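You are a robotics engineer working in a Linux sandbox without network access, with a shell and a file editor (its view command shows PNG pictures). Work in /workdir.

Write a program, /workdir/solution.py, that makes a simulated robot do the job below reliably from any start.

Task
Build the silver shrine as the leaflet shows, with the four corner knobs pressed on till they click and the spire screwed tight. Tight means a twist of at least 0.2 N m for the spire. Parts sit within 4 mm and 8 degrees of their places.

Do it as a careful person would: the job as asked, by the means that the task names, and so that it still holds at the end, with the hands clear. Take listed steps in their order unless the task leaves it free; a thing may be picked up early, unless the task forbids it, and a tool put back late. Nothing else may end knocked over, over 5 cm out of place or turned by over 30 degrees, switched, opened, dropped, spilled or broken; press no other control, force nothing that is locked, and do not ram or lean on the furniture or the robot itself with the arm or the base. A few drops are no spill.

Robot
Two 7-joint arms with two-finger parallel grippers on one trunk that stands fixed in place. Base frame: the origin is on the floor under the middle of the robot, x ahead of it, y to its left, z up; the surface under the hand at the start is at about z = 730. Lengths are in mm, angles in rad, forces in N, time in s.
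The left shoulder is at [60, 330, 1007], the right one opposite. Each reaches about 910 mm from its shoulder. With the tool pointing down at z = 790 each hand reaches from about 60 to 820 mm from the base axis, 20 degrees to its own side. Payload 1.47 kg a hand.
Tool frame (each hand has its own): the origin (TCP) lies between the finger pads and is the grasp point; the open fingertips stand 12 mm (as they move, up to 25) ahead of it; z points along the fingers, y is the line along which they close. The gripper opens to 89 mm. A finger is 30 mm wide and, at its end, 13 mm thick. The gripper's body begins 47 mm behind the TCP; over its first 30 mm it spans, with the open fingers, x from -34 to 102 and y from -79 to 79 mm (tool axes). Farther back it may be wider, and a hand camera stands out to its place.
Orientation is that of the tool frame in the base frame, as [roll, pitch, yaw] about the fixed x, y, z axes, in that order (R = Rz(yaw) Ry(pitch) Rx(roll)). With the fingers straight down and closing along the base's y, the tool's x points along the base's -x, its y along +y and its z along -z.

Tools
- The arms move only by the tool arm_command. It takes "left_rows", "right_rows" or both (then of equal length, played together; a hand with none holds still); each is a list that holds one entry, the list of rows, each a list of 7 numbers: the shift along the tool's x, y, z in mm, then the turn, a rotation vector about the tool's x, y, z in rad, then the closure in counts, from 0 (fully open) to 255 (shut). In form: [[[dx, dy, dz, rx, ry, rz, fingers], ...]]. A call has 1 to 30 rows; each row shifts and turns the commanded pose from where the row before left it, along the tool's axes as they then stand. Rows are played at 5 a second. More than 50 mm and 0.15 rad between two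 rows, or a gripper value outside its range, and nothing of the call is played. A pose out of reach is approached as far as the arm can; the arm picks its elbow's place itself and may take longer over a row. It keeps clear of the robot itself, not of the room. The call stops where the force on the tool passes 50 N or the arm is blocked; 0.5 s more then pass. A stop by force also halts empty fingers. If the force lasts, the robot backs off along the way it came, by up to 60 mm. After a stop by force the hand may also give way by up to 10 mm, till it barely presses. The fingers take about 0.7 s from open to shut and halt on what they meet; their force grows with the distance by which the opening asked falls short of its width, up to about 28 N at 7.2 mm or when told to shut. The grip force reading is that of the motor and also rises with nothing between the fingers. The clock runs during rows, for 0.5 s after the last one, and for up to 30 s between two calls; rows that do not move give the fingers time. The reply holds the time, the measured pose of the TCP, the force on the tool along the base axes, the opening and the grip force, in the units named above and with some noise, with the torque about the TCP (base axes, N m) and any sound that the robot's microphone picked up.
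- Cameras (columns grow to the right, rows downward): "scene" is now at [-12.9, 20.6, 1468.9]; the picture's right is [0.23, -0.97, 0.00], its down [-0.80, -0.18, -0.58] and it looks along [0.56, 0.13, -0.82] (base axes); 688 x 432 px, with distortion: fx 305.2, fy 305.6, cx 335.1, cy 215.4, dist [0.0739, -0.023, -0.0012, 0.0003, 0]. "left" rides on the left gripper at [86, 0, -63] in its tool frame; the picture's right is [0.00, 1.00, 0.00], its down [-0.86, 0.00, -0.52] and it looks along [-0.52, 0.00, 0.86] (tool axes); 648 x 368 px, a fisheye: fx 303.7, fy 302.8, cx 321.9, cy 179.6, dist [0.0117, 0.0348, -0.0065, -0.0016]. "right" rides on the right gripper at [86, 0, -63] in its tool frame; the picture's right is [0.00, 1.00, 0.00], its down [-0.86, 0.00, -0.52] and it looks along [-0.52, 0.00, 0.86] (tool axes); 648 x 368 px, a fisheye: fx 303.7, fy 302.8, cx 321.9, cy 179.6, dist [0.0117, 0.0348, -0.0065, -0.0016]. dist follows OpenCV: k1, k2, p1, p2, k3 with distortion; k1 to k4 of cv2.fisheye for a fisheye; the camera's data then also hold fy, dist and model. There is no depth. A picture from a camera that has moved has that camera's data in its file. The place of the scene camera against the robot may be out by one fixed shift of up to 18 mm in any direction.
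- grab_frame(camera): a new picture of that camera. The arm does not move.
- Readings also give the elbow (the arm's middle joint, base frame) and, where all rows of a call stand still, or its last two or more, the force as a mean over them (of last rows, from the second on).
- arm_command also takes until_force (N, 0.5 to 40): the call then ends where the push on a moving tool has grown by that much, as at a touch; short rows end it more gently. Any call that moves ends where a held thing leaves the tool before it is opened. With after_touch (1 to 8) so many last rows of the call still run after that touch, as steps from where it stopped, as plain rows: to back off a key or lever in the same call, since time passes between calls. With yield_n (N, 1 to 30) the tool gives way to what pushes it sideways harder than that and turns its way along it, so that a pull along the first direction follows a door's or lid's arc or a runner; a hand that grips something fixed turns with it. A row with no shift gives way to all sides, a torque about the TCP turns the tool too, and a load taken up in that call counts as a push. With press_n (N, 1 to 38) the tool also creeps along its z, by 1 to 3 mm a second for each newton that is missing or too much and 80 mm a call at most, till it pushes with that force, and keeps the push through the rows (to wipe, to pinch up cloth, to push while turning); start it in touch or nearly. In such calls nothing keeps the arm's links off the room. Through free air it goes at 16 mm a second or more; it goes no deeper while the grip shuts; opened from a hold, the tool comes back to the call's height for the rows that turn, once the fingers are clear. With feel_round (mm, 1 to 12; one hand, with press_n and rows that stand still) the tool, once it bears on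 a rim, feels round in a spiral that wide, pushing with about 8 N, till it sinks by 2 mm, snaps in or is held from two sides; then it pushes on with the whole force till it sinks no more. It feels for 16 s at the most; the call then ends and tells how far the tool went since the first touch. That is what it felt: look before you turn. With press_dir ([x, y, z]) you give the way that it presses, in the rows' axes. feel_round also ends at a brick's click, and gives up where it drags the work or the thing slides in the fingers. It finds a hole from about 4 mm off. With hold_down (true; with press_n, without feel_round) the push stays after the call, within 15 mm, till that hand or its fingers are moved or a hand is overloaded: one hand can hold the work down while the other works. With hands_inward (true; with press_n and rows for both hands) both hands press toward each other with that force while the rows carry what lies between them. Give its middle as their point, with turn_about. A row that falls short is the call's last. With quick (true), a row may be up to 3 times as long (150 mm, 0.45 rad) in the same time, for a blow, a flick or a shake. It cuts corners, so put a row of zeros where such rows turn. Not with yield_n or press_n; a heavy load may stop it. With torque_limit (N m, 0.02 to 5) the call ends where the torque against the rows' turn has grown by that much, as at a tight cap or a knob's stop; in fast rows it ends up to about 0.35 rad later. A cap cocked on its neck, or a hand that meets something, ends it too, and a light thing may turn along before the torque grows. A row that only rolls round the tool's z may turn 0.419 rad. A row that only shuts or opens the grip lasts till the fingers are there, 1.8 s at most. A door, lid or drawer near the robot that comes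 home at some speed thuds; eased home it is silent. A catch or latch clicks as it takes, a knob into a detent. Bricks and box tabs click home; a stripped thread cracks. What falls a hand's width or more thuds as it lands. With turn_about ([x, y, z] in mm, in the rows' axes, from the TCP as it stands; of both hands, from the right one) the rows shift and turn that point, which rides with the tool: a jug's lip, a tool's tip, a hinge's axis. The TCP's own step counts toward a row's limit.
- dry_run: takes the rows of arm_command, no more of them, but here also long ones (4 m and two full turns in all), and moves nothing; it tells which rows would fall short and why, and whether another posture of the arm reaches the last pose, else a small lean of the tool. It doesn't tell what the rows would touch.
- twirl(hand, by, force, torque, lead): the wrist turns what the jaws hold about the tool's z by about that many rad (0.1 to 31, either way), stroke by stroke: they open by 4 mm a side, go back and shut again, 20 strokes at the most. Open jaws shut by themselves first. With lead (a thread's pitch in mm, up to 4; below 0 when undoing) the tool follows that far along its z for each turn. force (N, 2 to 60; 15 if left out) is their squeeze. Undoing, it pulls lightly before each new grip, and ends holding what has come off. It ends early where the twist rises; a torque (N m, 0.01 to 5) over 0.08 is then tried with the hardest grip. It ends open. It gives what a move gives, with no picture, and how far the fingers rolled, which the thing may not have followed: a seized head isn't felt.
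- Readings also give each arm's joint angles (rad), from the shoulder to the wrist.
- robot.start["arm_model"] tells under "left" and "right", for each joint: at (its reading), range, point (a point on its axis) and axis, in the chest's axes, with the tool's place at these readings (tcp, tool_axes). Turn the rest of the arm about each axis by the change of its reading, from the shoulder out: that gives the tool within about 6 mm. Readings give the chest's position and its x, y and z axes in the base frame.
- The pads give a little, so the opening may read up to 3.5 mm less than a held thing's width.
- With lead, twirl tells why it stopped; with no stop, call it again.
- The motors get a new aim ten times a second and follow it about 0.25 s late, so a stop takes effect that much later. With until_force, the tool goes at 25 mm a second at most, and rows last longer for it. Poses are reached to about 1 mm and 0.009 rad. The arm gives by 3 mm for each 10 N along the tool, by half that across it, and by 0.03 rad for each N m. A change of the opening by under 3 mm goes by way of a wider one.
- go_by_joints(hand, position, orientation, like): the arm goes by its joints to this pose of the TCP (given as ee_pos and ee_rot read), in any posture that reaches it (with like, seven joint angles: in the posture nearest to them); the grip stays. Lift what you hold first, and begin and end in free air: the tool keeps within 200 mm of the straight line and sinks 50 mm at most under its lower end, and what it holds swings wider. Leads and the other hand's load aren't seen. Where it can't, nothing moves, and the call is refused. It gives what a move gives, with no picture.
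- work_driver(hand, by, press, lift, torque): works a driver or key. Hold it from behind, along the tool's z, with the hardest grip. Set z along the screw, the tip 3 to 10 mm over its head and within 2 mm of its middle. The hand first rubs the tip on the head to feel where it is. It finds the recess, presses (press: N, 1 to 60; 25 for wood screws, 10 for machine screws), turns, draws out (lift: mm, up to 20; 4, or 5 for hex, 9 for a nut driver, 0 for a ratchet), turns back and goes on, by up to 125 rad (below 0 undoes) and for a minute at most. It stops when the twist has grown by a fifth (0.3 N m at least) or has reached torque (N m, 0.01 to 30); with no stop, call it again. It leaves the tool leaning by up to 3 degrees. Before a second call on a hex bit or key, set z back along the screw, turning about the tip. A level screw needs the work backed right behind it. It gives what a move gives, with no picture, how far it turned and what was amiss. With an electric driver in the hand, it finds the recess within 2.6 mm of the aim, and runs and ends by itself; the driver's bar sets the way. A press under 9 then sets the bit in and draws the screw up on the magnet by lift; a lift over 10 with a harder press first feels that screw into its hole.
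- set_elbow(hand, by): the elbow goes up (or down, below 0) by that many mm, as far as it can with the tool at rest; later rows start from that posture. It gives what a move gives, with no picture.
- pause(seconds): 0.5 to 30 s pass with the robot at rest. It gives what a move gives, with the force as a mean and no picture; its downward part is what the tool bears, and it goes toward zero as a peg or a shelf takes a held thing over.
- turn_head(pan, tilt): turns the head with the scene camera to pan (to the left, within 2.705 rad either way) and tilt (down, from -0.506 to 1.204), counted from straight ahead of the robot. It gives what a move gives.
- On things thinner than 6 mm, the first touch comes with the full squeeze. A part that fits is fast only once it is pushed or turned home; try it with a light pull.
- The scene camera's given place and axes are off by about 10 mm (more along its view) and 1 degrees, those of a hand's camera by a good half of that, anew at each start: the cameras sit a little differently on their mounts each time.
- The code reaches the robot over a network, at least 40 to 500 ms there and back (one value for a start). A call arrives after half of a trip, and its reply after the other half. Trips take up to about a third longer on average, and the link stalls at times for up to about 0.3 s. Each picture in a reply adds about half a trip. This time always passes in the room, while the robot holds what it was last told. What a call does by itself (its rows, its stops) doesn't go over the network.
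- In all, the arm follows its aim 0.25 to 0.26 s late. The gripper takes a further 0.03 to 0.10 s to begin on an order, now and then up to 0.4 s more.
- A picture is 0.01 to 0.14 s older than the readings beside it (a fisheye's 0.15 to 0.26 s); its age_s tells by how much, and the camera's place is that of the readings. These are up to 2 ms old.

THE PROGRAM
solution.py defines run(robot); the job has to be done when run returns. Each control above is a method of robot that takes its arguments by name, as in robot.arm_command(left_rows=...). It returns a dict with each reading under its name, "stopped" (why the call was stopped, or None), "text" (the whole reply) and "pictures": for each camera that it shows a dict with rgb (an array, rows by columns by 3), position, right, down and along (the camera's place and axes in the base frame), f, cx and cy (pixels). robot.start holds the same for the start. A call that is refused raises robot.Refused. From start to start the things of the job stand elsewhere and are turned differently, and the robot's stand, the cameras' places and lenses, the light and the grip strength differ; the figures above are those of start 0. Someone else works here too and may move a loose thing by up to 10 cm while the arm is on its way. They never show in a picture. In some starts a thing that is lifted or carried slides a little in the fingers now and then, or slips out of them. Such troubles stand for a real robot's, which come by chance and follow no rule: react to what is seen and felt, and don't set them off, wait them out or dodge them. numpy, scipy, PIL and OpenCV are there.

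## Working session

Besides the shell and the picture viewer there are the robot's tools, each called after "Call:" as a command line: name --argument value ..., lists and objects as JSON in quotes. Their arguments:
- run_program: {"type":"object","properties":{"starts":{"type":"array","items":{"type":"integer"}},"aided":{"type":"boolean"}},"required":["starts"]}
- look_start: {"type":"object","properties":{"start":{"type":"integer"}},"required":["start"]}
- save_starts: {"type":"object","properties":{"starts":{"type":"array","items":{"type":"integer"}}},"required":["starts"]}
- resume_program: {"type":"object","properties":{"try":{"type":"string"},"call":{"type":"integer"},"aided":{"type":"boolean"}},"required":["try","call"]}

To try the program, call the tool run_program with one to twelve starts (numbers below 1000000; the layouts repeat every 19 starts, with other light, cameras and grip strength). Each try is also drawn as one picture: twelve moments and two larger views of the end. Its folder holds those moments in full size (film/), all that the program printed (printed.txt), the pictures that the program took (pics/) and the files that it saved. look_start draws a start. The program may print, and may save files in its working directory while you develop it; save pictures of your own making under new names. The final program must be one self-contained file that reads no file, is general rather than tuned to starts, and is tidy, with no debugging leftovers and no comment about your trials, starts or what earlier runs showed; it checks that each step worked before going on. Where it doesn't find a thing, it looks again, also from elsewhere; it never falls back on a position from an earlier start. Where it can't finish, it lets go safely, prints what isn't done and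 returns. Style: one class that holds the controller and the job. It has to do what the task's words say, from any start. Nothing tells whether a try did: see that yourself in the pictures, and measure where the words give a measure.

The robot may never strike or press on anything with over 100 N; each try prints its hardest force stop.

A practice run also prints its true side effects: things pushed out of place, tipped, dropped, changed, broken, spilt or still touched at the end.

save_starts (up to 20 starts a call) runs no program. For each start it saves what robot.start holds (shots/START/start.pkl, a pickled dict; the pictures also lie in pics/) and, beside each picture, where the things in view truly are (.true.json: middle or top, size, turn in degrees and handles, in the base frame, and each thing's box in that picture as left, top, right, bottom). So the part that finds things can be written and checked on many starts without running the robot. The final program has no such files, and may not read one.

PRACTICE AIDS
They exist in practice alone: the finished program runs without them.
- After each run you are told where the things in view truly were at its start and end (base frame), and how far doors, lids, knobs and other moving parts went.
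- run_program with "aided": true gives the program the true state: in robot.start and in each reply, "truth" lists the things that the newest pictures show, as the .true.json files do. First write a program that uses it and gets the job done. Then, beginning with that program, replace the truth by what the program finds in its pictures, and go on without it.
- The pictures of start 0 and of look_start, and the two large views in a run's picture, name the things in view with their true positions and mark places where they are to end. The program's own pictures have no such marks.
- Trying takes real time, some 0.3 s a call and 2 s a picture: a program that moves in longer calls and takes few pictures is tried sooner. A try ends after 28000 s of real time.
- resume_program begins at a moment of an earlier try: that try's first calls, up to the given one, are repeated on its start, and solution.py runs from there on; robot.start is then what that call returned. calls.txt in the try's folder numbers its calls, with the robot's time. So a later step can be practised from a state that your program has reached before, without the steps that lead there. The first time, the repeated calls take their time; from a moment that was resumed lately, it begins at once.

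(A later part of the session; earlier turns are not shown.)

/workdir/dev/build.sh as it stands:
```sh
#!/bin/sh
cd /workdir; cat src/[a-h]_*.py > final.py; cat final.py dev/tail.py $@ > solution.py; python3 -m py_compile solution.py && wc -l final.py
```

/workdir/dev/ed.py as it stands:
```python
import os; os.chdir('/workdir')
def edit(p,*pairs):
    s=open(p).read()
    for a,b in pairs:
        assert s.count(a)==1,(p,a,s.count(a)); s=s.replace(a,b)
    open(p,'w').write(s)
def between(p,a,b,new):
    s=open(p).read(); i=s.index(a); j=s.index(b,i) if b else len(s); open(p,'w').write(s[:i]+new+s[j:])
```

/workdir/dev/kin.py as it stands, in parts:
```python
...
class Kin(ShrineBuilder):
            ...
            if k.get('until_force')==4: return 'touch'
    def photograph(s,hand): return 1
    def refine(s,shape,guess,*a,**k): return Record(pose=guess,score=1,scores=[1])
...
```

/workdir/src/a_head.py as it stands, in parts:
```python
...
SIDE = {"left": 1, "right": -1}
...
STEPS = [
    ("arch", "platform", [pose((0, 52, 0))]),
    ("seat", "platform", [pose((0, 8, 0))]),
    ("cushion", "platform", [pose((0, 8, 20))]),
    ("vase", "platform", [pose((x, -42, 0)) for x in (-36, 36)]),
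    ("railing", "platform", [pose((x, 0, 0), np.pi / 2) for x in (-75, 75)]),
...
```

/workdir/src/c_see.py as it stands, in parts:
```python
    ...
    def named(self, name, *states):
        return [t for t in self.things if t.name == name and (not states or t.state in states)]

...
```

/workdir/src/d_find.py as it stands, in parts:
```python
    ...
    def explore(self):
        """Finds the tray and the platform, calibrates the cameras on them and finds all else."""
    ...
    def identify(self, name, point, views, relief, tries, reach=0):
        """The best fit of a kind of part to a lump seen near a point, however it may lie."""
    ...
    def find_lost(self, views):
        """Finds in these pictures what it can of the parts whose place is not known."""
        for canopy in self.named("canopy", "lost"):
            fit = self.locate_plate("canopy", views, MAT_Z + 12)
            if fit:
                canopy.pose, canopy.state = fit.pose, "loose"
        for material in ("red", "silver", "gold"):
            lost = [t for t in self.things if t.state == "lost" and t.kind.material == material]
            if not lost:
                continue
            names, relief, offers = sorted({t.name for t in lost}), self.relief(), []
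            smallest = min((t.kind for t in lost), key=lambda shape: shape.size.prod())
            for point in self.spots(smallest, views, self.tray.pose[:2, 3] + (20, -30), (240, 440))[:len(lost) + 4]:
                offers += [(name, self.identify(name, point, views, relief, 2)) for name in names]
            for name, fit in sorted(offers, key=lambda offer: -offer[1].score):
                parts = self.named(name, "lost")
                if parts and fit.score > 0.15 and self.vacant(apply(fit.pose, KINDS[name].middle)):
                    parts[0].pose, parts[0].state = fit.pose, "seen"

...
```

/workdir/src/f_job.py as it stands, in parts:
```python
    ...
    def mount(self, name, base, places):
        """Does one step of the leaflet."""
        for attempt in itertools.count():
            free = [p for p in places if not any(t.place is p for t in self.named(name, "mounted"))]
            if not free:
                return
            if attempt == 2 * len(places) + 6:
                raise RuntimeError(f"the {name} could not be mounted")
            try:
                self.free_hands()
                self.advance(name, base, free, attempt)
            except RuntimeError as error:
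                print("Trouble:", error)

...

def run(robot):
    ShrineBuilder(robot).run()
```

```bash
cd /workdir; export OMP_NUM_THREADS=1 OPENBLAS_NUM_THREADS=1; PYTHONPATH=dev python3 - <<'E'
from ed import *
edit('src/d_find.py',('''                offers += [(name, self.identify(name, point, views, relief, 2)) for name in names]
''','''                offers += [(name, self.identify(name, point, views, relief, 3)) for name in names]
                if len(lost) == 1 and offers[-1][1].score > 0.25:
                    break
'''))
between('src/f_job.py','            except RuntimeError as error:\n                print("Trouble:"','def run(robot):',
'''            except (RuntimeError, self.robot.Refused) as error:
                print("Trouble:", error)

    def withdraw(self):
        """Sets down what is still held and takes both hands away from the work."""
        for action in (self.free_hands, *[functools.partial(self.park, hand) for hand in SIDE]):
            try:
                action()
            except (RuntimeError, self.robot.Refused) as error:
                print("Trouble:", error)

    def run(self):
        steps = list(STEPS)
        try:
            self.explore()
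            while steps:
                name, base, places = steps[0]
                self.mount(name, self.named(base)[0], places)
                steps.pop(0)
        except (RuntimeError, self.robot.Refused) as error:
            print(f"Given up: {error}. Not done:", ", ".join(name for name, _, _ in steps))
        self.withdraw()


''')
E
sh dev/build.sh; cd dev; python3 kin.py 3 2>&1 | cut -c1-600
```

```text
1623 final.py
Traceback (most recent call last):
  File "/workdir/dev/kin.py", line 51, in <module>
    b.explore=lambda:None; b.run(); print(n,'%.0fs'%(time.time()-t0),' '.join(b.out),flush=True)
                           ~~~~~^^
  File "/tmp/sol_off.py", line 1615, in run
    self.mount(name, self.named(base)[0], places)
    ~~~~~~~~~~^^^^^^^^^^^^^^^^^^^^^^^^^^^^^^^^^^^
  File "/workdir/dev/kin.py", line 45, in mount
    try: super().mount(name,*a)
         ~~~~~~~~~~~~~^^^^^^^^^
  File "/tmp/sol_off.py", line 1597, in mount
    self.advance(name, base, free, attempt)
    ~~~~~~~~~~~~^^^^^^^^^^^^^^^^^^^^^^^^^^^
  File "/tmp/sol_off.py", line 1575, in advance
    self.carry(plan)
    ~~~~~~~~~~^^^^^^
  File "/tmp/sol_off.py", line 1553, in carry
    self.measure_shrine(hand)
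    ~~~~~~~~~~~~~~~~~~~^^^^^^
  File "/tmp/sol_off.py", line 1080, in measure_shrine
    moved = self.track_shrine(views) if len(views) >= count else None
            ~~~~~~~~~~~~~~~~~^^^^^^^
  File "/tmp/sol_off.py", line 1063, in track_shrine
    anywhere = self.locate_plate(deck.name, views, old[2, 3] + deck.kind.pieces[0][:, 2].max(),
  File "/tmp/sol_off.py", line 987, in locate_plate
    for guess in self.scan(name, views, z, lambda p: self.on_tray(p, 20)
                 ~~~~~~~~~^^^^^^^^^^^^^^^^^^^^^^^^^^^^^^^^^^^^^^^^^^^^^^
  File "/tmp/sol_off.py", line 854, in scan
    votes = self.votes(views, shape.material, np.stack([x, y, np.full(x.shape, z)], -1))
  File "/tmp/sol_off.py", line 777, in votes
    pixels = project(view.lens, np.float32(apply(inv(self.eye(view)), points)))
                     ^^^^^^^^^
AttributeError: 'int' object has no attribute 'lens'
```

```bash
cd /workdir; export OMP_NUM_THREADS=1 OPENBLAS_NUM_THREADS=1; sed -i 's/    def photograph(s,hand): return 1/    def photograph(s,hand): return 1\n    def track_shrine(s,views): return 0/' dev/kin.py; cd dev; python3 kin.py 3 2>&1 | cut -c1-600; cd ..; tail -3 solution.py
```

```text
3 108s arcR0.4 seaL0.8 cusL2.8 vasL0.0 vasR0.9 raiR0.7 raiR0.7 pilL0.3 pilR0.4 pilR0.4 pilR0.2 canR0.5 knoL1.2(15s) knoR1.6(5s) knoR1.8 knoR5.3/-0.40 gabR1.9 gabR1.9 domL0.9 spiR0.4 brace [ 0.3 -0.3 -0.   2.7  1.3  0.9  0.9]
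    except Exception: d.log(traceback.format_exc()); print(traceback.format_exc()[-700:])
    d.log('END cpu %.0f real %.0f'%(time.process_time()-d.c0,time.time()-d.t0))
def run(robot): go(Dev(robot))
```

Call:
run_program --starts '[105,115,119,120,121,122,123,124,125,126,127,128]' --aided true

```text
start 105: the program ran to its end; ended at 1280 s after 756 calls; force stops 0; side effects: none; picture: runs/026_start105/film.png
truly, at the start (base frame, mm): shrine platform middle [377.0, 91.0, 763.0], turned 174.0 degrees; pillar middle [572.0, -53.0, 820.0], turned -90.0 degrees; pillar middle [572.0, -108.0, 820.0], turned -90.0 degrees; pillar middle [572.0, -163.0, 820.0], turned -90.0 degrees; pillar middle [572.0, -218.0, 820.0], turned -90.0 degrees; railing middle [392.0, -83.0, 772.0], turned -90.0 degrees; railing middle [392.0, -193.0, 772.0], turned -90.0 degrees; red arch middle [582.0, 57.0, 802.0], turned -90.0 degrees; lotus seat middle [532.0, 317.0, 768.0], turned -90.0 degrees; velvet cushion middle [655.0, 368.0, 747.0], turned 70.0 degrees; little vase middle [530.0, 154.0, 769.0], turned -90.0 degrees; little vase middle [584.0, 154.0, 769.0], turned -90.0 degrees; canopy middle [392.0, 342.0, 788.0], turned -90.0 degrees; shrine dome middle [525.0, 242.0, 766.0], turned -97.0 degrees; gable middle [472.0, -83.0, 778.0], turned -90.0 degrees; gable middle [472.0, -193.0, 778.0], turned -90.0 degrees
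truly, at the end (base frame, mm): shrine platform middle [377.0, 91.0, 763.0], turned 174.0 degrees; pillar middle [445.0, 20.0, 836.0], turned -96.0 degrees; pillar middle [456.0, 123.0, 836.0], turned -6.0 degrees; pillar middle [307.0, 140.0, 836.0], turned -96.0 degrees; pillar middle [296.0, 36.0, 836.0], turned -6.0 degrees; railing middle [450.0, 71.0, 788.0], turned 84.0 degrees; railing middle [302.0, 88.0, 788.0], turned -96.0 degrees; red arch middle [371.0, 28.0, 818.0], turned 174.0 degrees; lotus seat middle [375.0, 71.0, 788.0], turned -51.0 degrees; velvet cushion middle [375.0, 72.0, 810.0], turned 3.0 degrees; little vase middle [417.0, 117.0, 791.0], turned -82.0 degrees; little vase middle [345.0, 125.0, 791.0], turned -112.0 degrees; canopy middle [376.0, 80.0, 929.0], turned -6.0 degrees; shrine dome middle [525.0, 242.0, 766.0], turned -97.0 degrees; gable middle [472.0, -83.0, 778.0], turned -90.0 degrees; gable middle [472.0, -193.0, 778.0], turned -90.0 degrees
Trouble: the canopy did not come up
Trouble: there is no way to bring the knob to its place

start 115: the program ran to its end; ended at 1277 s after 745 calls; force stops 0; side effects: none; picture: runs/026_start115/film.png
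truly, at the start (base frame, mm): shrine platform middle [416.0, 166.0, 763.0], turned -102.0 degrees; pillar middle [623.0, -2.0, 820.0], turned -90.0 degrees; pillar middle [623.0, -57.0, 820.0], turned -90.0 degrees; pillar middle [623.0, -112.0, 820.0], turned -90.0 degrees; pillar middle [623.0, -167.0, 820.0], turned -90.0 degrees; railing middle [443.0, -32.0, 772.0], turned -90.0 degrees; railing middle [443.0, -142.0, 772.0], turned -90.0 degrees; red arch middle [633.0, 108.0, 802.0], turned -90.0 degrees; lotus seat middle [584.0, 368.0, 768.0], turned -90.0 degrees; velvet cushion middle [588.0, 278.0, 754.0], turned -90.0 degrees; little vase middle [581.0, 206.0, 769.0], turned -90.0 degrees; little vase middle [635.0, 206.0, 769.0], turned -90.0 degrees; canopy middle [418.0, 439.0, 788.0], turned -117.0 degrees; shrine dome middle [675.0, 484.0, 766.0], turned -128.0 degrees; gable middle [523.0, -32.0, 778.0], turned -90.0 degrees; gable middle [523.0, -142.0, 778.0], turned -90.0 degrees
truly, at the end (base frame, mm): shrine platform middle [416.0, 166.0, 763.0], turned -102.0 degrees; pillar middle [494.0, 226.0, 836.0], turned -102.0 degrees; pillar middle [392.0, 248.0, 836.0], turned -12.0 degrees; pillar middle [461.0, 79.0, 836.0], turned -12.0 degrees; pillar middle [360.0, 101.0, 836.0], turned -102.0 degrees; railing middle [443.0, 237.0, 788.0], turned -13.0 degrees; railing middle [410.0, 91.0, 788.0], turned -12.0 degrees; red arch middle [477.0, 152.0, 818.0], turned -102.0 degrees; lotus seat middle [435.0, 162.0, 788.0], turned 94.0 degrees; little vase middle [393.0, 208.0, 791.0], turned -147.0 degrees; little vase middle [378.0, 137.0, 791.0], turned -29.0 degrees; canopy middle [427.0, 163.0, 929.0], turned 78.0 degrees; shrine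 dome middle [675.0, 484.0, 766.0], turned -128.0 degrees; gable middle [523.0, -32.0, 778.0], turned -90.0 degrees; gable middle [523.0, -142.0, 778.0], turned -90.0 degrees; corner knob middle [494.0, 226.0, 913.0], turned 116.0 degrees
Trouble: there is no way to bring the knob to its place

start 119: the program ran to its end; ended at 1403 s after 816 calls; force stops 0; side effects: none; picture: runs/026_start119/film.png
truly, at the start (base frame, mm): shrine platform middle [452.0, -59.0, 763.0], turned -91.0 degrees; pillar middle [621.0, -215.0, 820.0], turned -91.0 degrees; pillar middle [621.0, -270.0, 820.0], turned -91.0 degrees; pillar middle [620.0, -325.0, 820.0], turned -91.0 degrees; pillar middle [620.0, -380.0, 820.0], turned -91.0 degrees; railing middle [441.0, -244.0, 772.0], turned -91.0 degrees; railing middle [440.0, -354.0, 772.0], turned -91.0 degrees; red arch middle [633.0, -105.0, 802.0], turned -91.0 degrees; lotus seat middle [585.0, 155.0, 768.0], turned -91.0 degrees; velvet cushion middle [589.0, 65.0, 754.0], turned -91.0 degrees; little vase middle [581.0, -7.0, 769.0], turned -91.0 degrees; little vase middle [635.0, -8.0, 769.0], turned -91.0 degrees; canopy middle [431.0, 218.0, 788.0], turned 45.0 degrees; shrine dome middle [640.0, 271.0, 766.0], turned 160.0 degrees; gable middle [521.0, -244.0, 778.0], turned -91.0 degrees; gable middle [520.0, -354.0, 778.0], turned -91.0 degrees
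truly, at the end (base frame, mm): shrine platform middle [452.0, -59.0, 763.0], turned -91.0 degrees; pillar middle [410.0, -133.0, 836.0], turned -90.0 degrees; pillar middle [515.0, 15.0, 836.0], turned -90.0 degrees; pillar middle [411.0, 16.0, 836.0], turned -1.0 degrees; railing middle [463.0, 17.0, 788.0], turned -1.0 degrees; red arch middle [515.0, -60.0, 818.0], turned -90.0 degrees; lotus seat middle [471.0, -59.0, 788.0], turned 101.0 degrees; velvet cushion middle [471.0, -60.0, 810.0], turned -120.0 degrees; little vase middle [421.0, -95.0, 791.0], turned -61.0 degrees; little vase middle [421.0, -23.0, 791.0], turned -150.0 degrees; canopy middle [463.0, -59.0, 929.0], turned -91.0 degrees; shrine dome middle [640.0, 270.0, 766.0], turned 160.0 degrees; gable middle [521.0, -244.0, 778.0], turned -91.0 degrees; gable middle [520.0, -354.0, 778.0], turned -91.0 degrees; corner knob middle [515.0, 15.0, 913.0], turned -101.0 degrees; corner knob middle [486.0, -353.0, 760.0], turned -175.0 degrees
Trouble: the right hand finds no way
Trouble: there is no way to bring the knob to its place

start 120: the program ran to its end; ended at 1299 s after 774 calls; force stops 0; side effects: none; picture: runs/026_start120/film.png
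truly, at the start (base frame, mm): shrine platform middle [345.0, 122.0, 763.0], turned -91.0 degrees; pillar middle [514.0, -35.0, 820.0], turned -91.0 degrees; pillar middle [513.0, -90.0, 820.0], turned -91.0 degrees; pillar middle [513.0, -145.0, 820.0], turned -91.0 degrees; pillar middle [512.0, -200.0, 820.0], turned -91.0 degrees; railing middle [334.0, -63.0, 772.0], turned -91.0 degrees; railing middle [333.0, -173.0, 772.0], turned -91.0 degrees; red arch middle [525.0, 75.0, 802.0], turned -91.0 degrees; lotus seat middle [478.0, 335.0, 768.0], turned -91.0 degrees; velvet cushion middle [470.0, 76.0, 754.0], turned 180.0 degrees; little vase middle [474.0, 173.0, 769.0], turned -91.0 degrees; little vase middle [528.0, 172.0, 769.0], turned -91.0 degrees; canopy middle [303.0, 360.0, 788.0], turned -79.0 degrees; shrine dome middle [550.0, 413.0, 766.0], turned 79.0 degrees; gable middle [414.0, -64.0, 778.0], turned -91.0 degrees; gable middle [412.0, -174.0, 778.0], turned -91.0 degrees
truly, at the end (base frame, mm): shrine platform middle [345.0, 122.0, 763.0], turned -91.0 degrees; pillar middle [304.0, 197.0, 836.0], turned -1.0 degrees; pillar middle [407.0, 46.0, 836.0], turned -1.0 degrees; pillar middle [409.0, 196.0, 836.0], turned -1.0 degrees; pillar middle [303.0, 47.0, 836.0], turned -1.0 degrees; railing middle [357.0, 197.0, 788.0], turned 0.0 degrees; red arch middle [408.0, 121.0, 818.0], turned -91.0 degrees; lotus seat middle [364.0, 122.0, 788.0], turned 90.0 degrees; velvet cushion middle [364.0, 123.0, 810.0], turned 174.0 degrees; little vase middle [313.0, 87.0, 791.0], turned -61.0 degrees; little vase middle [315.0, 158.0, 791.0], turned -137.0 degrees; canopy middle [356.0, 122.0, 929.0], turned -91.0 degrees; shrine dome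 middle [550.0, 413.0, 766.0], turned 79.0 degrees; gable middle [414.0, -64.0, 778.0], turned -91.0 degrees; gable middle [413.0, -174.0, 778.0], turned -91.0 degrees; corner knob middle [447.0, -57.0, 760.0], turned -127.0 degrees
Trouble: there is no way to bring the knob to its place
Trouble: the knob could not be gripped

start 121: the program ran to its end; ended at 1698 s after 882 calls; force stops 0; side effects: none; picture: runs/026_start121/film.png
truly, at the start (base frame, mm): shrine platform middle [501.0, -48.0, 763.0], turned -90.0 degrees; pillar middle [672.0, -203.0, 820.0], turned -90.0 degrees; pillar middle [672.0, -258.0, 820.0], turned -90.0 degrees; pillar middle [672.0, -313.0, 820.0], turned -90.0 degrees; pillar middle [672.0, -368.0, 820.0], turned -90.0 degrees; railing middle [492.0, -233.0, 772.0], turned -90.0 degrees; railing middle [492.0, -343.0, 772.0], turned -90.0 degrees; red arch middle [682.0, -93.0, 802.0], turned -90.0 degrees; lotus seat middle [632.0, 167.0, 768.0], turned -90.0 degrees; velvet cushion middle [637.0, 77.0, 754.0], turned -90.0 degrees; little vase middle [630.0, 5.0, 769.0], turned -90.0 degrees; little vase middle [684.0, 5.0, 769.0], turned -90.0 degrees; canopy middle [464.0, 221.0, 788.0], turned -124.0 degrees; shrine dome middle [619.0, 286.0, 766.0], turned 12.0 degrees; gable middle [572.0, -233.0, 778.0], turned -90.0 degrees; gable middle [572.0, -343.0, 778.0], turned -90.0 degrees
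truly, at the end (base frame, mm): shrine platform middle [502.0, -48.0, 763.0], turned -90.0 degrees; pillar middle [461.0, -122.0, 836.0], turned -90.0 degrees; pillar middle [564.0, -123.0, 836.0], turned -180.0 degrees; pillar middle [564.0, 27.0, 836.0], turned -90.0 degrees; pillar middle [461.0, 27.0, 836.0], turned -90.0 degrees; railing middle [513.0, 27.0, 788.0], turned 0.0 degrees; railing middle [513.0, -123.0, 788.0], turned 0.0 degrees; red arch middle [564.0, -48.0, 818.0], turned -90.0 degrees; lotus seat middle [521.0, -47.0, 788.0], turned 109.0 degrees; velvet cushion middle [520.0, -48.0, 810.0], turned -115.0 degrees; little vase middle [471.0, -84.0, 791.0], turned -60.0 degrees; little vase middle [471.0, -12.0, 791.0], turned -119.0 degrees; canopy middle [513.0, -48.0, 929.0], turned 90.0 degrees; shrine dome middle [619.0, 286.0, 766.0], turned 12.0 degrees; gable middle [572.0, -233.0, 778.0], turned -90.0 degrees; gable middle [572.0, -343.0, 778.0], turned -90.0 degrees
Trouble: there is no way to bring the knob to its place

start 122: the program ran to its end; ended at 1348 s after 646 calls; force stops 1, the hardest at 50 N; side effects: none; picture: runs/026_start122/film.png
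truly, at the start (base frame, mm): shrine platform middle [501.0, 52.0, 763.0], turned -90.0 degrees; pillar middle [672.0, -103.0, 820.0], turned -90.0 degrees; pillar middle [672.0, -158.0, 820.0], turned -90.0 degrees; pillar middle [672.0, -213.0, 820.0], turned -90.0 degrees; pillar middle [672.0, -268.0, 820.0], turned -90.0 degrees; railing middle [492.0, -133.0, 772.0], turned -90.0 degrees; railing middle [492.0, -243.0, 772.0], turned -90.0 degrees; red arch middle [682.0, 7.0, 802.0], turned -90.0 degrees; lotus seat middle [632.0, 267.0, 768.0], turned -90.0 degrees; velvet cushion middle [711.0, 289.0, 754.0], turned 150.0 degrees; little vase middle [630.0, 105.0, 769.0], turned -90.0 degrees; little vase middle [684.0, 105.0, 769.0], turned -90.0 degrees; canopy middle [484.0, 278.0, 788.0], turned -176.0 degrees; shrine dome middle [579.0, 418.0, 766.0], turned 113.0 degrees; gable middle [572.0, -133.0, 778.0], turned -90.0 degrees; gable middle [572.0, -243.0, 778.0], turned -90.0 degrees
truly, at the end (base frame, mm): shrine platform middle [501.0, 53.0, 763.0], turned -90.0 degrees; pillar middle [673.0, -103.0, 820.0], turned -90.0 degrees; pillar middle [673.0, -158.0, 820.0], turned -90.0 degrees; pillar middle [673.0, -213.0, 820.0], turned -90.0 degrees; pillar middle [673.0, -268.0, 820.0], turned -90.0 degrees; railing middle [458.0, -246.0, 747.0], turned -90.0 degrees; railing middle [511.0, 128.0, 788.0], turned 1.0 degrees; red arch middle [564.0, 54.0, 818.0], turned 90.0 degrees; lotus seat middle [520.0, 53.0, 788.0], turned 90.0 degrees; velvet cushion middle [520.0, 53.0, 810.0], turned 130.0 degrees; little vase middle [470.0, 89.0, 791.0], turned -74.0 degrees; little vase middle [470.0, 16.0, 791.0], turned 165.0 degrees; canopy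 middle [484.0, 278.0, 788.0], turned -176.0 degrees; shrine dome middle [579.0, 418.0, 766.0], turned 113.0 degrees; gable middle [573.0, -133.0, 778.0], turned -90.0 degrees; gable middle [573.0, -243.0, 778.0], turned -90.0 degrees
Trouble: the arch did not go into its place
Trouble: the left hand was stopped on its way: stopped in row 1 (left hand): the held thing left the tool; the commanded pose is now the measured one
Trouble: the railing could not be gripped
Trouble: the railing could not be gripped
Trouble: the railing could not be gripped
Trouble: the railing could not be gripped
Trouble: the railing was not found
Trouble: there is no way to bring the railing to its place

start 123: the program ran to its end; ended at 1384 s after 808 calls; force stops 0; side effects: none; picture: runs/026_start123/film.png
truly, at the start (base frame, mm): shrine platform middle [401.0, 92.0, 763.0], turned -90.0 degrees; pillar middle [573.0, -62.0, 820.0], turned -90.0 degrees; pillar middle [573.0, -117.0, 820.0], turned -90.0 degrees; pillar middle [573.0, -172.0, 820.0], turned -90.0 degrees; pillar middle [574.0, -227.0, 820.0], turned -90.0 degrees; railing middle [393.0, -93.0, 772.0], turned -90.0 degrees; railing middle [394.0, -203.0, 772.0], turned -90.0 degrees; red arch middle [582.0, 48.0, 802.0], turned -90.0 degrees; lotus seat middle [530.0, 308.0, 768.0], turned -90.0 degrees; velvet cushion middle [536.0, 37.0, 754.0], turned 138.0 degrees; little vase middle [529.0, 145.0, 769.0], turned -90.0 degrees; little vase middle [583.0, 146.0, 769.0], turned -90.0 degrees; canopy middle [390.0, 332.0, 788.0], turned -90.0 degrees; shrine dome middle [586.0, 478.0, 760.0], turned -32.0 degrees; gable middle [473.0, -93.0, 778.0], turned -90.0 degrees; gable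 middle [474.0, -203.0, 778.0], turned -90.0 degrees
truly, at the end (base frame, mm): shrine platform middle [401.0, 92.0, 763.0], turned -90.0 degrees; pillar middle [360.0, 16.0, 836.0], turned 2.0 degrees; pillar middle [463.0, 167.0, 836.0], turned 0.0 degrees; pillar middle [464.0, 17.0, 836.0], turned -88.0 degrees; pillar middle [359.0, 166.0, 836.0], turned -90.0 degrees; railing middle [412.0, 17.0, 788.0], turned 0.0 degrees; railing middle [412.0, 167.0, 788.0], turned 0.0 degrees; red arch middle [464.0, 92.0, 818.0], turned -90.0 degrees; lotus seat middle [420.0, 91.0, 788.0], turned 91.0 degrees; little vase middle [370.0, 56.0, 791.0], turned -60.0 degrees; little vase middle [369.0, 128.0, 791.0], turned -136.0 degrees; canopy middle [412.0, 92.0, 929.0], turned 91.0 degrees; shrine dome middle [586.0, 478.0, 760.0], turned -32.0 degrees; gable middle [473.0, -93.0, 778.0], turned -90.0 degrees; gable middle [474.0, -203.0, 778.0], turned -90.0 degrees; corner knob middle [293.0, -248.0, 760.0], turned 142.0 degrees
Trouble: the knob did not go into its place
Trouble: there is no way to bring the knob to its place

start 124: the program ran to its end; ended at 2171 s after 963 calls; force stops 0; side effects: none; picture: runs/026_start124/film.png
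truly, at the start (base frame, mm): shrine platform middle [377.0, 91.0, 763.0], turned 174.0 degrees; pillar middle [572.0, -53.0, 820.0], turned -90.0 degrees; pillar middle [572.0, -108.0, 820.0], turned -90.0 degrees; pillar middle [572.0, -163.0, 820.0], turned -90.0 degrees; pillar middle [572.0, -218.0, 820.0], turned -90.0 degrees; railing middle [392.0, -83.0, 772.0], turned -90.0 degrees; railing middle [392.0, -193.0, 772.0], turned -90.0 degrees; red arch middle [582.0, 57.0, 802.0], turned -90.0 degrees; lotus seat middle [532.0, 317.0, 768.0], turned -90.0 degrees; velvet cushion middle [655.0, 368.0, 747.0], turned 70.0 degrees; little vase middle [530.0, 155.0, 769.0], turned -90.0 degrees; little vase middle [584.0, 155.0, 769.0], turned -90.0 degrees; canopy middle [392.0, 342.0, 788.0], turned -90.0 degrees; shrine dome middle [525.0, 242.0, 766.0], turned -97.0 degrees; gable middle [472.0, -83.0, 778.0], turned -90.0 degrees; gable middle [472.0, -193.0, 778.0], turned -90.0 degrees
truly, at the end (base frame, mm): shrine platform middle [377.0, 91.0, 763.0], turned 174.0 degrees; pillar middle [445.0, 20.0, 836.0], turned -96.0 degrees; pillar middle [456.0, 123.0, 836.0], turned -6.0 degrees; pillar middle [437.0, 0.0, 807.0], turned -49.0 degrees; pillar middle [307.0, 140.0, 836.0], turned -6.0 degrees; railing middle [450.0, 72.0, 788.0], turned 84.0 degrees; railing middle [301.0, 88.0, 788.0], turned -96.0 degrees; red arch middle [370.0, 32.0, 819.0], turned 174.0 degrees; lotus seat middle [376.0, 72.0, 788.0], turned -51.0 degrees; velvet cushion middle [376.0, 72.0, 810.0], turned 1.0 degrees; little vase middle [416.0, 118.0, 791.0], turned -81.0 degrees; little vase middle [345.0, 126.0, 791.0], turned -96.0 degrees; canopy middle [392.0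, 342.0, 788.0], turned -90.0 degrees; shrine dome middle [525.0, 242.0, 766.0], turned -97.0 degrees; gable middle [472.0, -83.0, 778.0], turned -90.0 degrees; gable middle [472.0, -193.0, 778.0], turned -90.0 degrees
Trouble: the pillar did not come up
Trouble: the pillar was not found
Trouble: the pillar was not found
Trouble: the pillar was not found
Trouble: there is no way to bring the pillar to its place
Trouble: the pillar was not found
Trouble: the pillar was not found
Trouble: the pillar was not found
Trouble: the pillar was not found
Trouble: the right hand was stopped on its way: stopped (right hand): the held thing left the tool; the commanded pose is now the measured one
Trouble: the pillar was not found
Given up: the pillar could not be mounted. Not done: pillar, canopy, knob, gable, dome, spire

start 125: the program ran to its end; ended at 1123 s after 670 calls; force stops 0; side effects: none; picture: runs/026_start125/film.png
truly, at the start (base frame, mm): shrine platform middle [419.0, 7.0, 763.0], turned -114.0 degrees; pillar middle [617.0, -150.0, 820.0], turned -90.0 degrees; pillar middle [617.0, -205.0, 820.0], turned -90.0 degrees; pillar middle [617.0, -260.0, 820.0], turned -90.0 degrees; pillar middle [617.0, -315.0, 820.0], turned -90.0 degrees; railing middle [437.0, -179.0, 772.0], turned -90.0 degrees; railing middle [437.0, -289.0, 772.0], turned -90.0 degrees; red arch middle [628.0, -40.0, 802.0], turned -90.0 degrees; lotus seat middle [579.0, 220.0, 768.0], turned -90.0 degrees; velvet cushion middle [678.0, 261.0, 754.0], turned 166.0 degrees; little vase middle [576.0, 58.0, 769.0], turned -90.0 degrees; little vase middle [630.0, 57.0, 769.0], turned -90.0 degrees; canopy middle [439.0, 246.0, 788.0], turned -90.0 degrees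; shrine dome middle [612.0, 369.0, 766.0], turned -15.0 degrees; gable middle [517.0, -180.0, 778.0], turned -90.0 degrees; gable middle [517.0, -290.0, 778.0], turned -90.0 degrees
truly, at the end (base frame, mm): shrine platform middle [419.0, 7.0, 763.0], turned -114.0 degrees; pillar middle [507.0, 50.0, 836.0], turned -113.0 degrees; pillar middle [411.0, 92.0, 836.0], turned -113.0 degrees; pillar middle [351.0, -45.0, 836.0], turned -113.0 degrees; pillar middle [447.0, -86.0, 836.0], turned -23.0 degrees; railing middle [459.0, 71.0, 788.0], turned -24.0 degrees; railing middle [399.0, -66.0, 788.0], turned -23.0 degrees; red arch middle [477.0, -18.0, 818.0], turned -114.0 degrees; lotus seat middle [436.0, -1.0, 788.0], turned 112.0 degrees; little vase middle [376.0, -13.0, 791.0], turned -84.0 degrees; little vase middle [404.0, 52.0, 791.0], turned -143.0 degrees; canopy middle [429.0, 3.0, 929.0], turned -114.0 degrees; shrine dome middle [612.0, 369.0, 766.0], turned -15.0 degrees; gable middle [517.0, -180.0, 778.0], turned -90.0 degrees; gable middle [517.0, -290.0, 778.0], turned -90.0 degrees; corner knob middle [563.0, -230.0, 760.0], turned 38.0 degrees
Trouble: there is no way to bring the knob to its place

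start 126: the program ran to its end; ended at 1601 s after 861 calls; force stops 0; side effects: none; picture: runs/026_start126/film.png
truly, at the start (base frame, mm): shrine platform middle [448.0, -13.0, 763.0], turned -91.0 degrees; pillar middle [616.0, -171.0, 820.0], turned -91.0 degrees; pillar middle [615.0, -226.0, 820.0], turned -91.0 degrees; pillar middle [615.0, -281.0, 820.0], turned -91.0 degrees; pillar middle [614.0, -336.0, 820.0], turned -91.0 degrees; railing middle [436.0, -198.0, 772.0], turned -91.0 degrees; railing middle [434.0, -308.0, 772.0], turned -91.0 degrees; red arch middle [628.0, -61.0, 802.0], turned -91.0 degrees; lotus seat middle [582.0, 200.0, 768.0], turned -91.0 degrees; velvet cushion middle [586.0, 110.0, 754.0], turned -91.0 degrees; little vase middle [577.0, 37.0, 769.0], turned -91.0 degrees; little vase middle [631.0, 36.0, 769.0], turned -91.0 degrees; canopy middle [399.0, 226.0, 788.0], turned -89.0 degrees; shrine dome middle [606.0, 321.0, 766.0], turned -15.0 degrees; gable middle [516.0, -199.0, 778.0], turned -91.0 degrees; gable middle [514.0, -309.0, 778.0], turned -91.0 degrees
truly, at the end (base frame, mm): shrine platform middle [448.0, -13.0, 763.0], turned -91.0 degrees; pillar middle [405.0, -87.0, 836.0], turned -91.0 degrees; pillar middle [408.0, 63.0, 836.0], turned -90.0 degrees; pillar middle [512.0, 61.0, 836.0], turned -90.0 degrees; railing middle [460.0, 61.0, 788.0], turned -1.0 degrees; lotus seat middle [467.0, -14.0, 788.0], turned 104.0 degrees; velvet cushion middle [466.0, -14.0, 810.0], turned -110.0 degrees; little vase middle [416.0, -48.0, 791.0], turned -61.0 degrees; little vase middle [417.0, 23.0, 791.0], turned -117.0 degrees; canopy middle [459.0, -14.0, 929.0],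 turned -91.0 degrees; shrine dome middle [606.0, 321.0, 766.0], turned -15.0 degrees; gable middle [516.0, -199.0, 778.0], turned -91.0 degrees; gable middle [514.0, -309.0, 778.0], turned -91.0 degrees; corner knob middle [471.0, -254.0, 760.0], turned -162.0 degrees; corner knob middle [563.0, -305.0, 760.0], turned 136.0 degrees; corner knob middle [480.0, -371.0, 760.0], turned -16.0 degrees
Trouble: the railing did not come up
Trouble: the knob did not go into its place
Trouble: there is no way to bring the knob to its place

start 127: the program ran to its end; ended at 1325 s after 715 calls; force stops 0; side effects: none; picture: runs/026_start127/film.png
truly, at the start (base frame, mm): shrine platform middle [351.0, 52.0, 763.0], turned -90.0 degrees; pillar middle [522.0, -103.0, 820.0], turned -90.0 degrees; pillar middle [522.0, -158.0, 820.0], turned -90.0 degrees; pillar middle [522.0, -213.0, 820.0], turned -90.0 degrees; pillar middle [522.0, -268.0, 820.0], turned -90.0 degrees; railing middle [342.0, -133.0, 772.0], turned -90.0 degrees; railing middle [342.0, -243.0, 772.0], turned -90.0 degrees; red arch middle [532.0, 7.0, 802.0], turned -90.0 degrees; lotus seat middle [482.0, 267.0, 768.0], turned -90.0 degrees; velvet cushion middle [533.0, 399.0, 754.0], turned 106.0 degrees; little vase middle [480.0, 105.0, 769.0], turned -90.0 degrees; little vase middle [534.0, 105.0, 769.0], turned -90.0 degrees; canopy middle [322.0, 319.0, 788.0], turned -84.0 degrees; shrine dome middle [602.0, 312.0, 760.0], turned 9.0 degrees; gable middle [422.0, -133.0, 778.0], turned -90.0 degrees; gable middle [422.0, -243.0, 778.0], turned -90.0 degrees
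truly, at the end (base frame, mm): shrine platform middle [351.0, 52.0, 763.0], turned -90.0 degrees; pillar middle [414.0, 127.0, 836.0], turned 0.0 degrees; pillar middle [310.0, -23.0, 836.0], turned -90.0 degrees; pillar middle [310.0, 127.0, 836.0], turned -90.0 degrees; railing middle [362.0, 127.0, 788.0], turned 0.0 degrees; railing middle [362.0, -23.0, 788.0], turned 0.0 degrees; red arch middle [414.0, 52.0, 818.0], turned -90.0 degrees; lotus seat middle [370.0, 51.0, 788.0], turned 104.0 degrees; velvet cushion middle [370.0, 52.0, 810.0], turned 138.0 degrees; little vase middle [320.0, 88.0, 791.0], turned 0.0 degrees; little vase middle [321.0, 16.0, 791.0], turned -75.0 degrees; canopy middle [363.0, 52.0, 929.0], turned -90.0 degrees; shrine dome middle [602.0, 312.0, 760.0], turned 9.0 degrees; gable middle [422.0, -133.0, 778.0], turned -90.0 degrees; gable middle [422.0, -243.0, 778.0], turned -90.0 degrees; corner knob middle [295.0, -92.0, 760.0], turned -63.0 degrees
Trouble: there is no way to bring the knob to its place

start 128: the program ran to its end; ended at 1468 s after 753 calls; force stops 0; side effects: none; picture: runs/026_start128/film.png
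truly, at the start (base frame, mm): shrine platform middle [451.0, 102.0, 763.0], turned -90.0 degrees; pillar middle [622.0, -53.0, 820.0], turned -90.0 degrees; pillar middle [622.0, -108.0, 820.0], turned -90.0 degrees; pillar middle [622.0, -163.0, 820.0], turned -90.0 degrees; pillar middle [622.0, -218.0, 820.0], turned -90.0 degrees; railing middle [442.0, -83.0, 772.0], turned -90.0 degrees; railing middle [442.0, -193.0, 772.0], turned -90.0 degrees; red arch middle [632.0, 57.0, 802.0], turned -90.0 degrees; lotus seat middle [582.0, 317.0, 768.0], turned -90.0 degrees; velvet cushion middle [664.0, 337.0, 754.0], turned -122.0 degrees; little vase middle [580.0, 154.0, 769.0], turned -90.0 degrees; little vase middle [634.0, 154.0, 769.0], turned -90.0 degrees; canopy middle [412.0, 315.0, 788.0], turned -161.0 degrees; shrine dome middle [535.0, 490.0, 759.0], turned -149.0 degrees; gable middle [522.0, -83.0, 778.0], turned -90.0 degrees; gable middle [522.0, -193.0, 778.0], turned -90.0 degrees
truly, at the end (base frame, mm): shrine platform middle [451.0, 102.0, 763.0], turned -90.0 degrees; pillar middle [514.0, 177.0, 836.0], turned 0.0 degrees; pillar middle [514.0, 27.0, 836.0], turned -90.0 degrees; pillar middle [410.0, 177.0, 836.0], turned -90.0 degrees; pillar middle [410.0, 27.0, 836.0], turned 0.0 degrees; railing middle [461.0, 177.0, 788.0], turned 0.0 degrees; red arch middle [514.0, 102.0, 818.0], turned -90.0 degrees; lotus seat middle [470.0, 102.0, 788.0], turned 90.0 degrees; little vase middle [419.0, 66.0, 791.0], turned 150.0 degrees; little vase middle [419.0, 138.0, 791.0], turned -137.0 degrees; canopy middle [461.0, 101.0, 929.0], turned 90.0 degrees; shrine dome middle [535.0, 490.0, 759.0], turned -149.0 degrees; gable middle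 [522.0, -83.0, 778.0], turned -90.0 degrees; gable middle [522.0, -193.0, 778.0], turned -90.0 degrees; corner knob middle [561.0, 196.0, 760.0], turned -95.0 degrees; corner knob middle [331.0, -21.0, 760.0], turned 109.0 degrees
Trouble: the pillar did not come up
Trouble: there is no way to bring the knob to its place
```

```bash
cd /workdir; for s in 105 115 119 120 121 123 125 126 127 128; do echo "== $s"; grep -E "knob|TROUBLE|END|Error" runs/026_start$s/log.txt | grep -v found | cut -c1-150 | sed 's/cpu.*real/r/' | tail -n +5 | tail -9; done
```

```text
== 105
701 1137s examine p104 knob loose 0.18 [625 123 772] t153 moved [-8.  -1.1  1. ] 
701 1137s TROUBLE there is no way to bring the knob to its place
715 1198s examine p107 knob loose 0.20 [ 362 -286  744] t112 moved [ 9.3 -4.4  1.9] 
730 1225s examine p110 knob loose 0.27 [ 403 -281  741] t101 moved [0.  0.  0.4] 
740 1247s examine p113 knob loose 0.22 [ 502 -195  761] t123 moved [-0.1  0.6  0.2] 
756 1279s examine p116 knob loose 0.20 [625 124 772] t156 moved [ 0.  -1.1 -0.2] 
756 1279s LookupError('no plan')
756 1279s END r 2676
== 115
655 1076s PLAN knob left cost 12.3 lean 1.57 spare 18 [ 303 -235  742] t104 -> [-75.  52.]  r 1732
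705 1167s TROUBLE there is no way to bring the knob to its place
720 1226s examine p101 knob loose 0.15 [ 673 -149  765] t145 moved [-1.1 -6.   1. ] 
731 1248s examine p104 knob loose 0.16 [ 418 -194  761] t137 moved [0.8 0.  0. ] 
745 1277s examine p107 knob loose 0.22 [554 543 757] t155 moved [1.3 2.1 1. ] 
745 1277s LookupError('no plan')
745 1277s END r 2493
== 119
710 1185s TROUBLE the right hand finds no way
733 1226s examine p103 knob loose 0.28 [ 312 -446  741] t103 moved [-1.8  0.6  0.4] 
733 1226s PLAN knob right cost 12.0 lean 1.57 spare 18 [ 312 -446  741] t103 -> [-75.  52.]  r 1854
779 1298s TROUBLE there is no way to bring the knob to its place
790 1347s examine p111 knob loose 0.23 [ 483 -358  762] t134 moved [ 0.1  0.1 -1. ] 
800 1369s examine p114 knob loose 0.24 [ 396 -418  762] t155 moved [-1.1  2.9 -1.9] 
816 1402s examine p117 knob loose 0.19 [673   6 772] t152 moved [ 6.  -4.   0.8] 
816 1402s LookupError('no plan')
816 1402s END r 2552
== 120
692 1145s examine p100 knob loose 0.30 [ 261 -358  745] t168 moved [-0.5 -0.4  0.4] 
704 1169s examine p103 knob loose 0.25 [379 -76 762] t132 moved [-1.   0.3  0.2] 
718 1192s examine p106 knob loose 0.16 [214 230 771] t138 moved [ 1.3 -2.   0.4] 
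732 1223s examine p109 knob loose 0.20 [446 -57 764] t169 moved [ 0.2 -2.  -4.8] 
732 1223s PLAN knob right cost 20.5 lean -1.57 spare 18 [214 230 771] t138 -> [-75.  52.]  r 2251
760 1273s TROUBLE the knob could not be gripped
774 1298s examine p115 knob loose 0.19 [214 226 772] t154 moved [4.8 6.4 1. ] 
774 1298s LookupError('no plan')
774 1298s END r 2700
== 121
785 1458s examine p120 knob loose 0.21 [ 372 -374  761] t176 moved [ 0.3  0.5 -1.1] 
795 1482s examine p123 knob loose 0.16 [ 389 -326  767] t158 moved [-3.2  2.6  0.4] 
810 1515s examine p126 knob lost 0.06 [630  12 784] t158 moved [0. 0. 0.] 
810 1515s TROUBLE there is no way to bring the knob to its place
857 1642s examine p139 knob loose 0.17 [ 373 -373  762] t171 moved [-0.7 -1.3  1.5] 
867 1665s examine p142 knob lost 0.13 [ 389 -326  767] t158 moved [0. 0. 0.] 
882 1697s examine p145 knob loose 0.28 [375 -84 762] t173 moved [-1.4 -5.5 -7.7] 
882 1697s LookupError('no plan')
882 1697s END r 2827
== 123
738 1216s TROUBLE the knob did not go into its place
760 1252s examine p106 knob loose 0.29 [ 409 -265  761] t159 moved [  1.8   8.8 -10.6] 
760 1252s TROUBLE there is no way to bring the knob to its place
773 1302s examine p109 knob loose 0.22 [ 412 -276  752] t93 moved [-0.6  9.1  4.2] 
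787 1331s examine p112 knob loose 0.23 [629 129 770] t150 moved [-0.2  0.2  0.2] 
799 1363s examine p115 knob loose 0.22 [ 270 -176  759] t112 moved [9.8 1.4 1.6] 
808 1384s examine p118 knob loose 0.23 [ 297 -246  760] t125 moved [-7.2 -1.3 -0.3] 
808 1384s LookupError('no plan')
808 1384s END r 2927
== 125
628 1011s TROUBLE there is no way to bring the knob to its place
638 1057s examine p97 knob loose 0.21 [ 549 -283  763] t155 moved [-2.9  2.1 -2.3] 
647 1078s examine p100 knob loose 0.22 [ 562 -234  762] t137 moved [-0.7 -0.3  0.2] 
659 1101s examine p103 knob loose 0.23 [590 -60 761] t131 moved [-1.  7.  3.] 
670 1123s examine p106 knob loose 0.21 [ 586 -108  761] t131 moved [-0.3  8.1 -0.3] 
670 1123s LookupError('no plan')
670 1123s END r 2515
== 126
793 1442s TROUBLE the knob did not go into its place
816 1481s examine p122 knob loose 0.16 [ 477 -367  761] t139 moved [ 6.3  3.8 -7.4] 
816 1481s TROUBLE there is no way to bring the knob to its place
827 1530s examine p125 knob loose 0.16 [ 477 -367  761] t141 moved [-0.1  0.5 -0.2] 
836 1550s examine p128 knob loose 0.19 [ 474 -253  765] t161 moved [-4.1  4.   0.2] 
847 1573s examine p131 knob loose 0.18 [ 560 -312  759] t120 moved [0.2 0.  0.7] 
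861 1601s examine p134 knob loose 0.20 [677 271 772] t152 moved [-2.5  7.1  0.7] 
861 1601s LookupError('no plan')
861 1601s END r 3233
== 127
662 1178s TROUBLE there is no way to bring the knob to its place
673 1229s examine p97 knob loose 0.22 [ 554 -294  766] t152 moved [-0.8  1.8 -3.5] 
683 1251s examine p100 knob loose 0.22 [ 284 -318  756] t109 moved [0.5 8.9 3.7] 
699 1284s examine p103 knob loose 0.32 [242 110 762] t176 moved [-0.2  0.3  0.3] 
715 1324s examine p106 knob loose 0.25 [295 -92 761] t166 moved [ 2.  -2.3 -9. ] 
715 1324s LookupError('no plan')
715 1324s END r 2636
== 128
702 1326s examine p110 knob loose 0.20 [569 194 769] t138 moved [-0.9 -2.2  6.3] 
702 1326s TROUBLE there is no way to bring the knob to its place
714 1385s examine p113 knob loose 0.18 [ 472 -172  767] t144 moved [ 2.2 -6.8  4.1] 
724 1408s examine p116 knob loose 0.17 [ 477 -135  770] t153 moved [-0.   0.3  0.4] 
739 1436s examine p119 knob loose 0.16 [325 -18 756] t108 moved [ 6.4 -3.2  4.9] 
753 1468s examine p122 knob loose 0.28 [564 194 765] t165 moved [ 0.3  0.1 -7.2] 
753 1468s LookupError('no plan')
753 1468s END r 3519
```

```bash
cd /workdir; grep -h END runs/022*/log.txt runs/026*/log.txt runs/01[5-9]*/log.txt; ls -l --time-style=full-iso runs/026*/log.txt | awk '{print $7,$9}'; for s in 105 126 128; do echo "== $s"; grep -B4 -A9 -E "did not come up" runs/026_start$s/log.txt | cut -c1-170 | sed 's/cpu.*real/r/' ; done
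```

```text
1995 3726s END cpu 822 real 4772
416 892s END cpu 418 real 1204
988 1707s END cpu 563 real 2193
1472 2670s END cpu 625 real 3842
756 1279s END cpu 368 real 2676
745 1277s END cpu 319 real 2493
816 1402s END cpu 307 real 2552
774 1298s END cpu 362 real 2700
882 1697s END cpu 352 real 2827
646 1348s END cpu 674 real 3265
808 1384s END cpu 415 real 2927
963 2171s END cpu 2820 real 6079
670 1123s END cpu 364 real 2515
861 1601s END cpu 609 real 3233
715 1324s END cpu 344 real 2636
753 1468s END cpu 759 real 3519
18:06:55.900712597 runs/026_start105/log.txt
18:03:14.784562079 runs/026_start115/log.txt
18:05:20.732566420 runs/026_start119/log.txt
18:06:40.508569170 runs/026_start120/log.txt
18:10:15.456576578 runs/026_start121/log.txt
18:17:22.915815380 runs/026_start122/log.txt
18:10:20.553212071 runs/026_start123/log.txt
19:03:01.026467362 runs/026_start124/log.txt
18:04:03.456563757 runs/026_start125/log.txt
18:17:05.920590724 runs/026_start126/log.txt
18:06:15.875515814 runs/026_start127/log.txt
18:21:01.603885087 runs/026_start128/log.txt
== 105
557 875s   track p77 True 0.34 [0.34] [ 0.  -0.3] yaw 0.0 TRUE [ 0.3 -0.6 -0. ] t0
557 875s PLAN canopy left cost 0.5 lean 0.00 spare 18 [392 342 745] t0 -> [0. 0.]  r 1235
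568 898s   track p79 True 0.30 [0.31 0.30] [-0. -0.] yaw 0.0 TRUE [ 0.3 -0.6 -0. ] t0
579 917s   inspect p82 True 0.29 [0.30 0.31 0.25] moved [-0.5 -0.2  0.2] t0 TRUE [-0.1 -0.4  0.6] t0
590 933s TROUBLE the canopy did not come up
605 956s found p86 canopy [391 341 745] t0;
605 956s PLAN canopy left cost 0.5 lean 0.00 spare 18 [391 341 745] t0 -> [0. 0.]  r 1356
614 972s   track p88 True 0.31 [0.31 0.31] [0. 0.] yaw -0.0 TRUE [ 0.3 -0.5 -0. ] t0
625 989s   inspect p91 True 0.28 [0.31 0.31 0.23] moved [-0.   0.2  0.1] t0 TRUE [ 0.2 -0.   0.6] t0
644 1019s   sink True [0.6 0.4 0.6] calls 7 w 48.0 held TRUE [-0.1  0.2  0.5] t0
653 1034s   track p92 True 0.32 [0.32] [0.3 0.1] yaw 0.2 TRUE [ 0.2 -0.5 -0. ] t0
665 1060s examine p95 knob loose 0.19 [ 374 -292  742] t112 moved [-5.6  0.8  4.7] 
677 1084s examine p98 knob loose 0.28 [ 403 -281  741] t102 moved [-0.   0.4  3.5] 
687 1107s examine p101 knob loose 0.23 [ 503 -197  762] t130 moved [ 0.9 -3.6 -2.7] 
== 126
297 508s   sink True [-0.6 -0.2 -0.3] calls 6 w 21.1 held TRUE [ 0.1 -0.5  0.4] t0
306 520s   track p52 True 0.33 [0.33] [ 0.1 -0.2] yaw -0.0 TRUE [-0.2 -0.7  0.1] t0
306 520s PLAN railing right cost 0.8 lean 0.00 spare 18 [ 434 -308  764] t0 -> [-75.   0.]  r 792
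314 533s   inspect p54 True 0.39 [0.17 0.49] moved [ 0.3 -0.4  0. ] t0 TRUE [ 0.2 -0.4 -0. ] t0
325 546s TROUBLE the railing did not come up
340 570s found p58 railing [257 -14 758] t85; spire MISSING;
350 618s examine p61 railing lost 0.14 [257 -14 758] t85 moved [0. 0. 0.] TRUE? [([436.0, -198.0, 772.0], 0), ([434.0, -308.0, 772.0], 0)]
350 618s PLAN railing right cost 0.7 lean 0.00 spare 18 [ 436 -198  764] t0 -> [-75.   0.]  r 1085
358 659s   inspect p63 True 0.40 [0.21 0.49] moved [ 0.3 -0.3  0. ] t0 TRUE [-0.2 -0.3 -0.1] t0
375 680s   glance p64 True 0.35 [-0.5  0.3 -0.1] yaw 0.1
380 688s   sink True [ 0.2 -0.2 -0.4] calls 5 w 4.0 held TRUE [-0.8 -0.4  0.7] t0
389 702s   track p65 True 0.33 [0.33] [ 0.1 -0.2] yaw -0.0 TRUE [-0.4 -0.7  0.1] t0
402 722s found p69 railing [ 435 -308  765] t0; spire MISSING;
412 771s examine p72 railing loose 0.26 [ 434 -308  766] t0 moved [-1.   0.1  0.6] TRUE [-0.4 -0.1  1.1] t0
== 128
401 700s   sink True [ 0.7 -0.5  0.6] calls 4 w 19.1 held TRUE [-0.3 -1.4  1.1] t1
411 713s   track p63 True 0.32 [0.32] [-0.2  0.2] yaw -0.0 TRUE [-0.9 -0.1  0.5] t0
411 713s PLAN pillar right cost 0.4 lean 0.00 spare 18 [ 621 -108  765] t0 -> [-75. -52.]  r 1049
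421 734s   inspect p65 True 0.28 [0.22 0.33] moved [ 0.9  0.4 -0. ] t0 TRUE [-0.4  0.1  0.4] t0
433 750s TROUBLE the pillar did not come up
448 774s found p69 pillar [355 -23 806] t127; knob [567 186 758] t114;
458 823s examine p72 pillar lost 0.07 [355 -23 806] t127 moved [0. 0. 0.] TRUE? []
458 823s PLAN pillar right cost 0.4 lean 0.00 spare 18 [ 621 -163  766] t0 -> [-75. -52.]  r 1861
466 864s   inspect p74 True 0.27 [0.21 0.32] moved [ 0.8  0.2 -0. ] t0 TRUE [-0.4 -0.   0.5] t0
482 886s   glance p75 True 0.18 [-0.2  0.3  0.1] yaw -0.2
489 897s   sink True [0.1 0.1 2. ] calls 7 w 18.8 held TRUE [-0.9 -0.9  3. ] t1
499 912s   track p76 True 0.32 [0.32] [ 0.  -0.4] yaw 0.0 TRUE [-1.  -0.4  0.5] t0
512 935s found p80 pillar [ 622 -108  765] t0;
522 983s examine p83 pillar loose 0.28 [ 622 -108  765] t0 moved [-0.1 -0.1 -0.5] TRUE [-0.6  0.  -0.1] t0grep: runs/01[5-9]*/log.txt: No such file or directory
```

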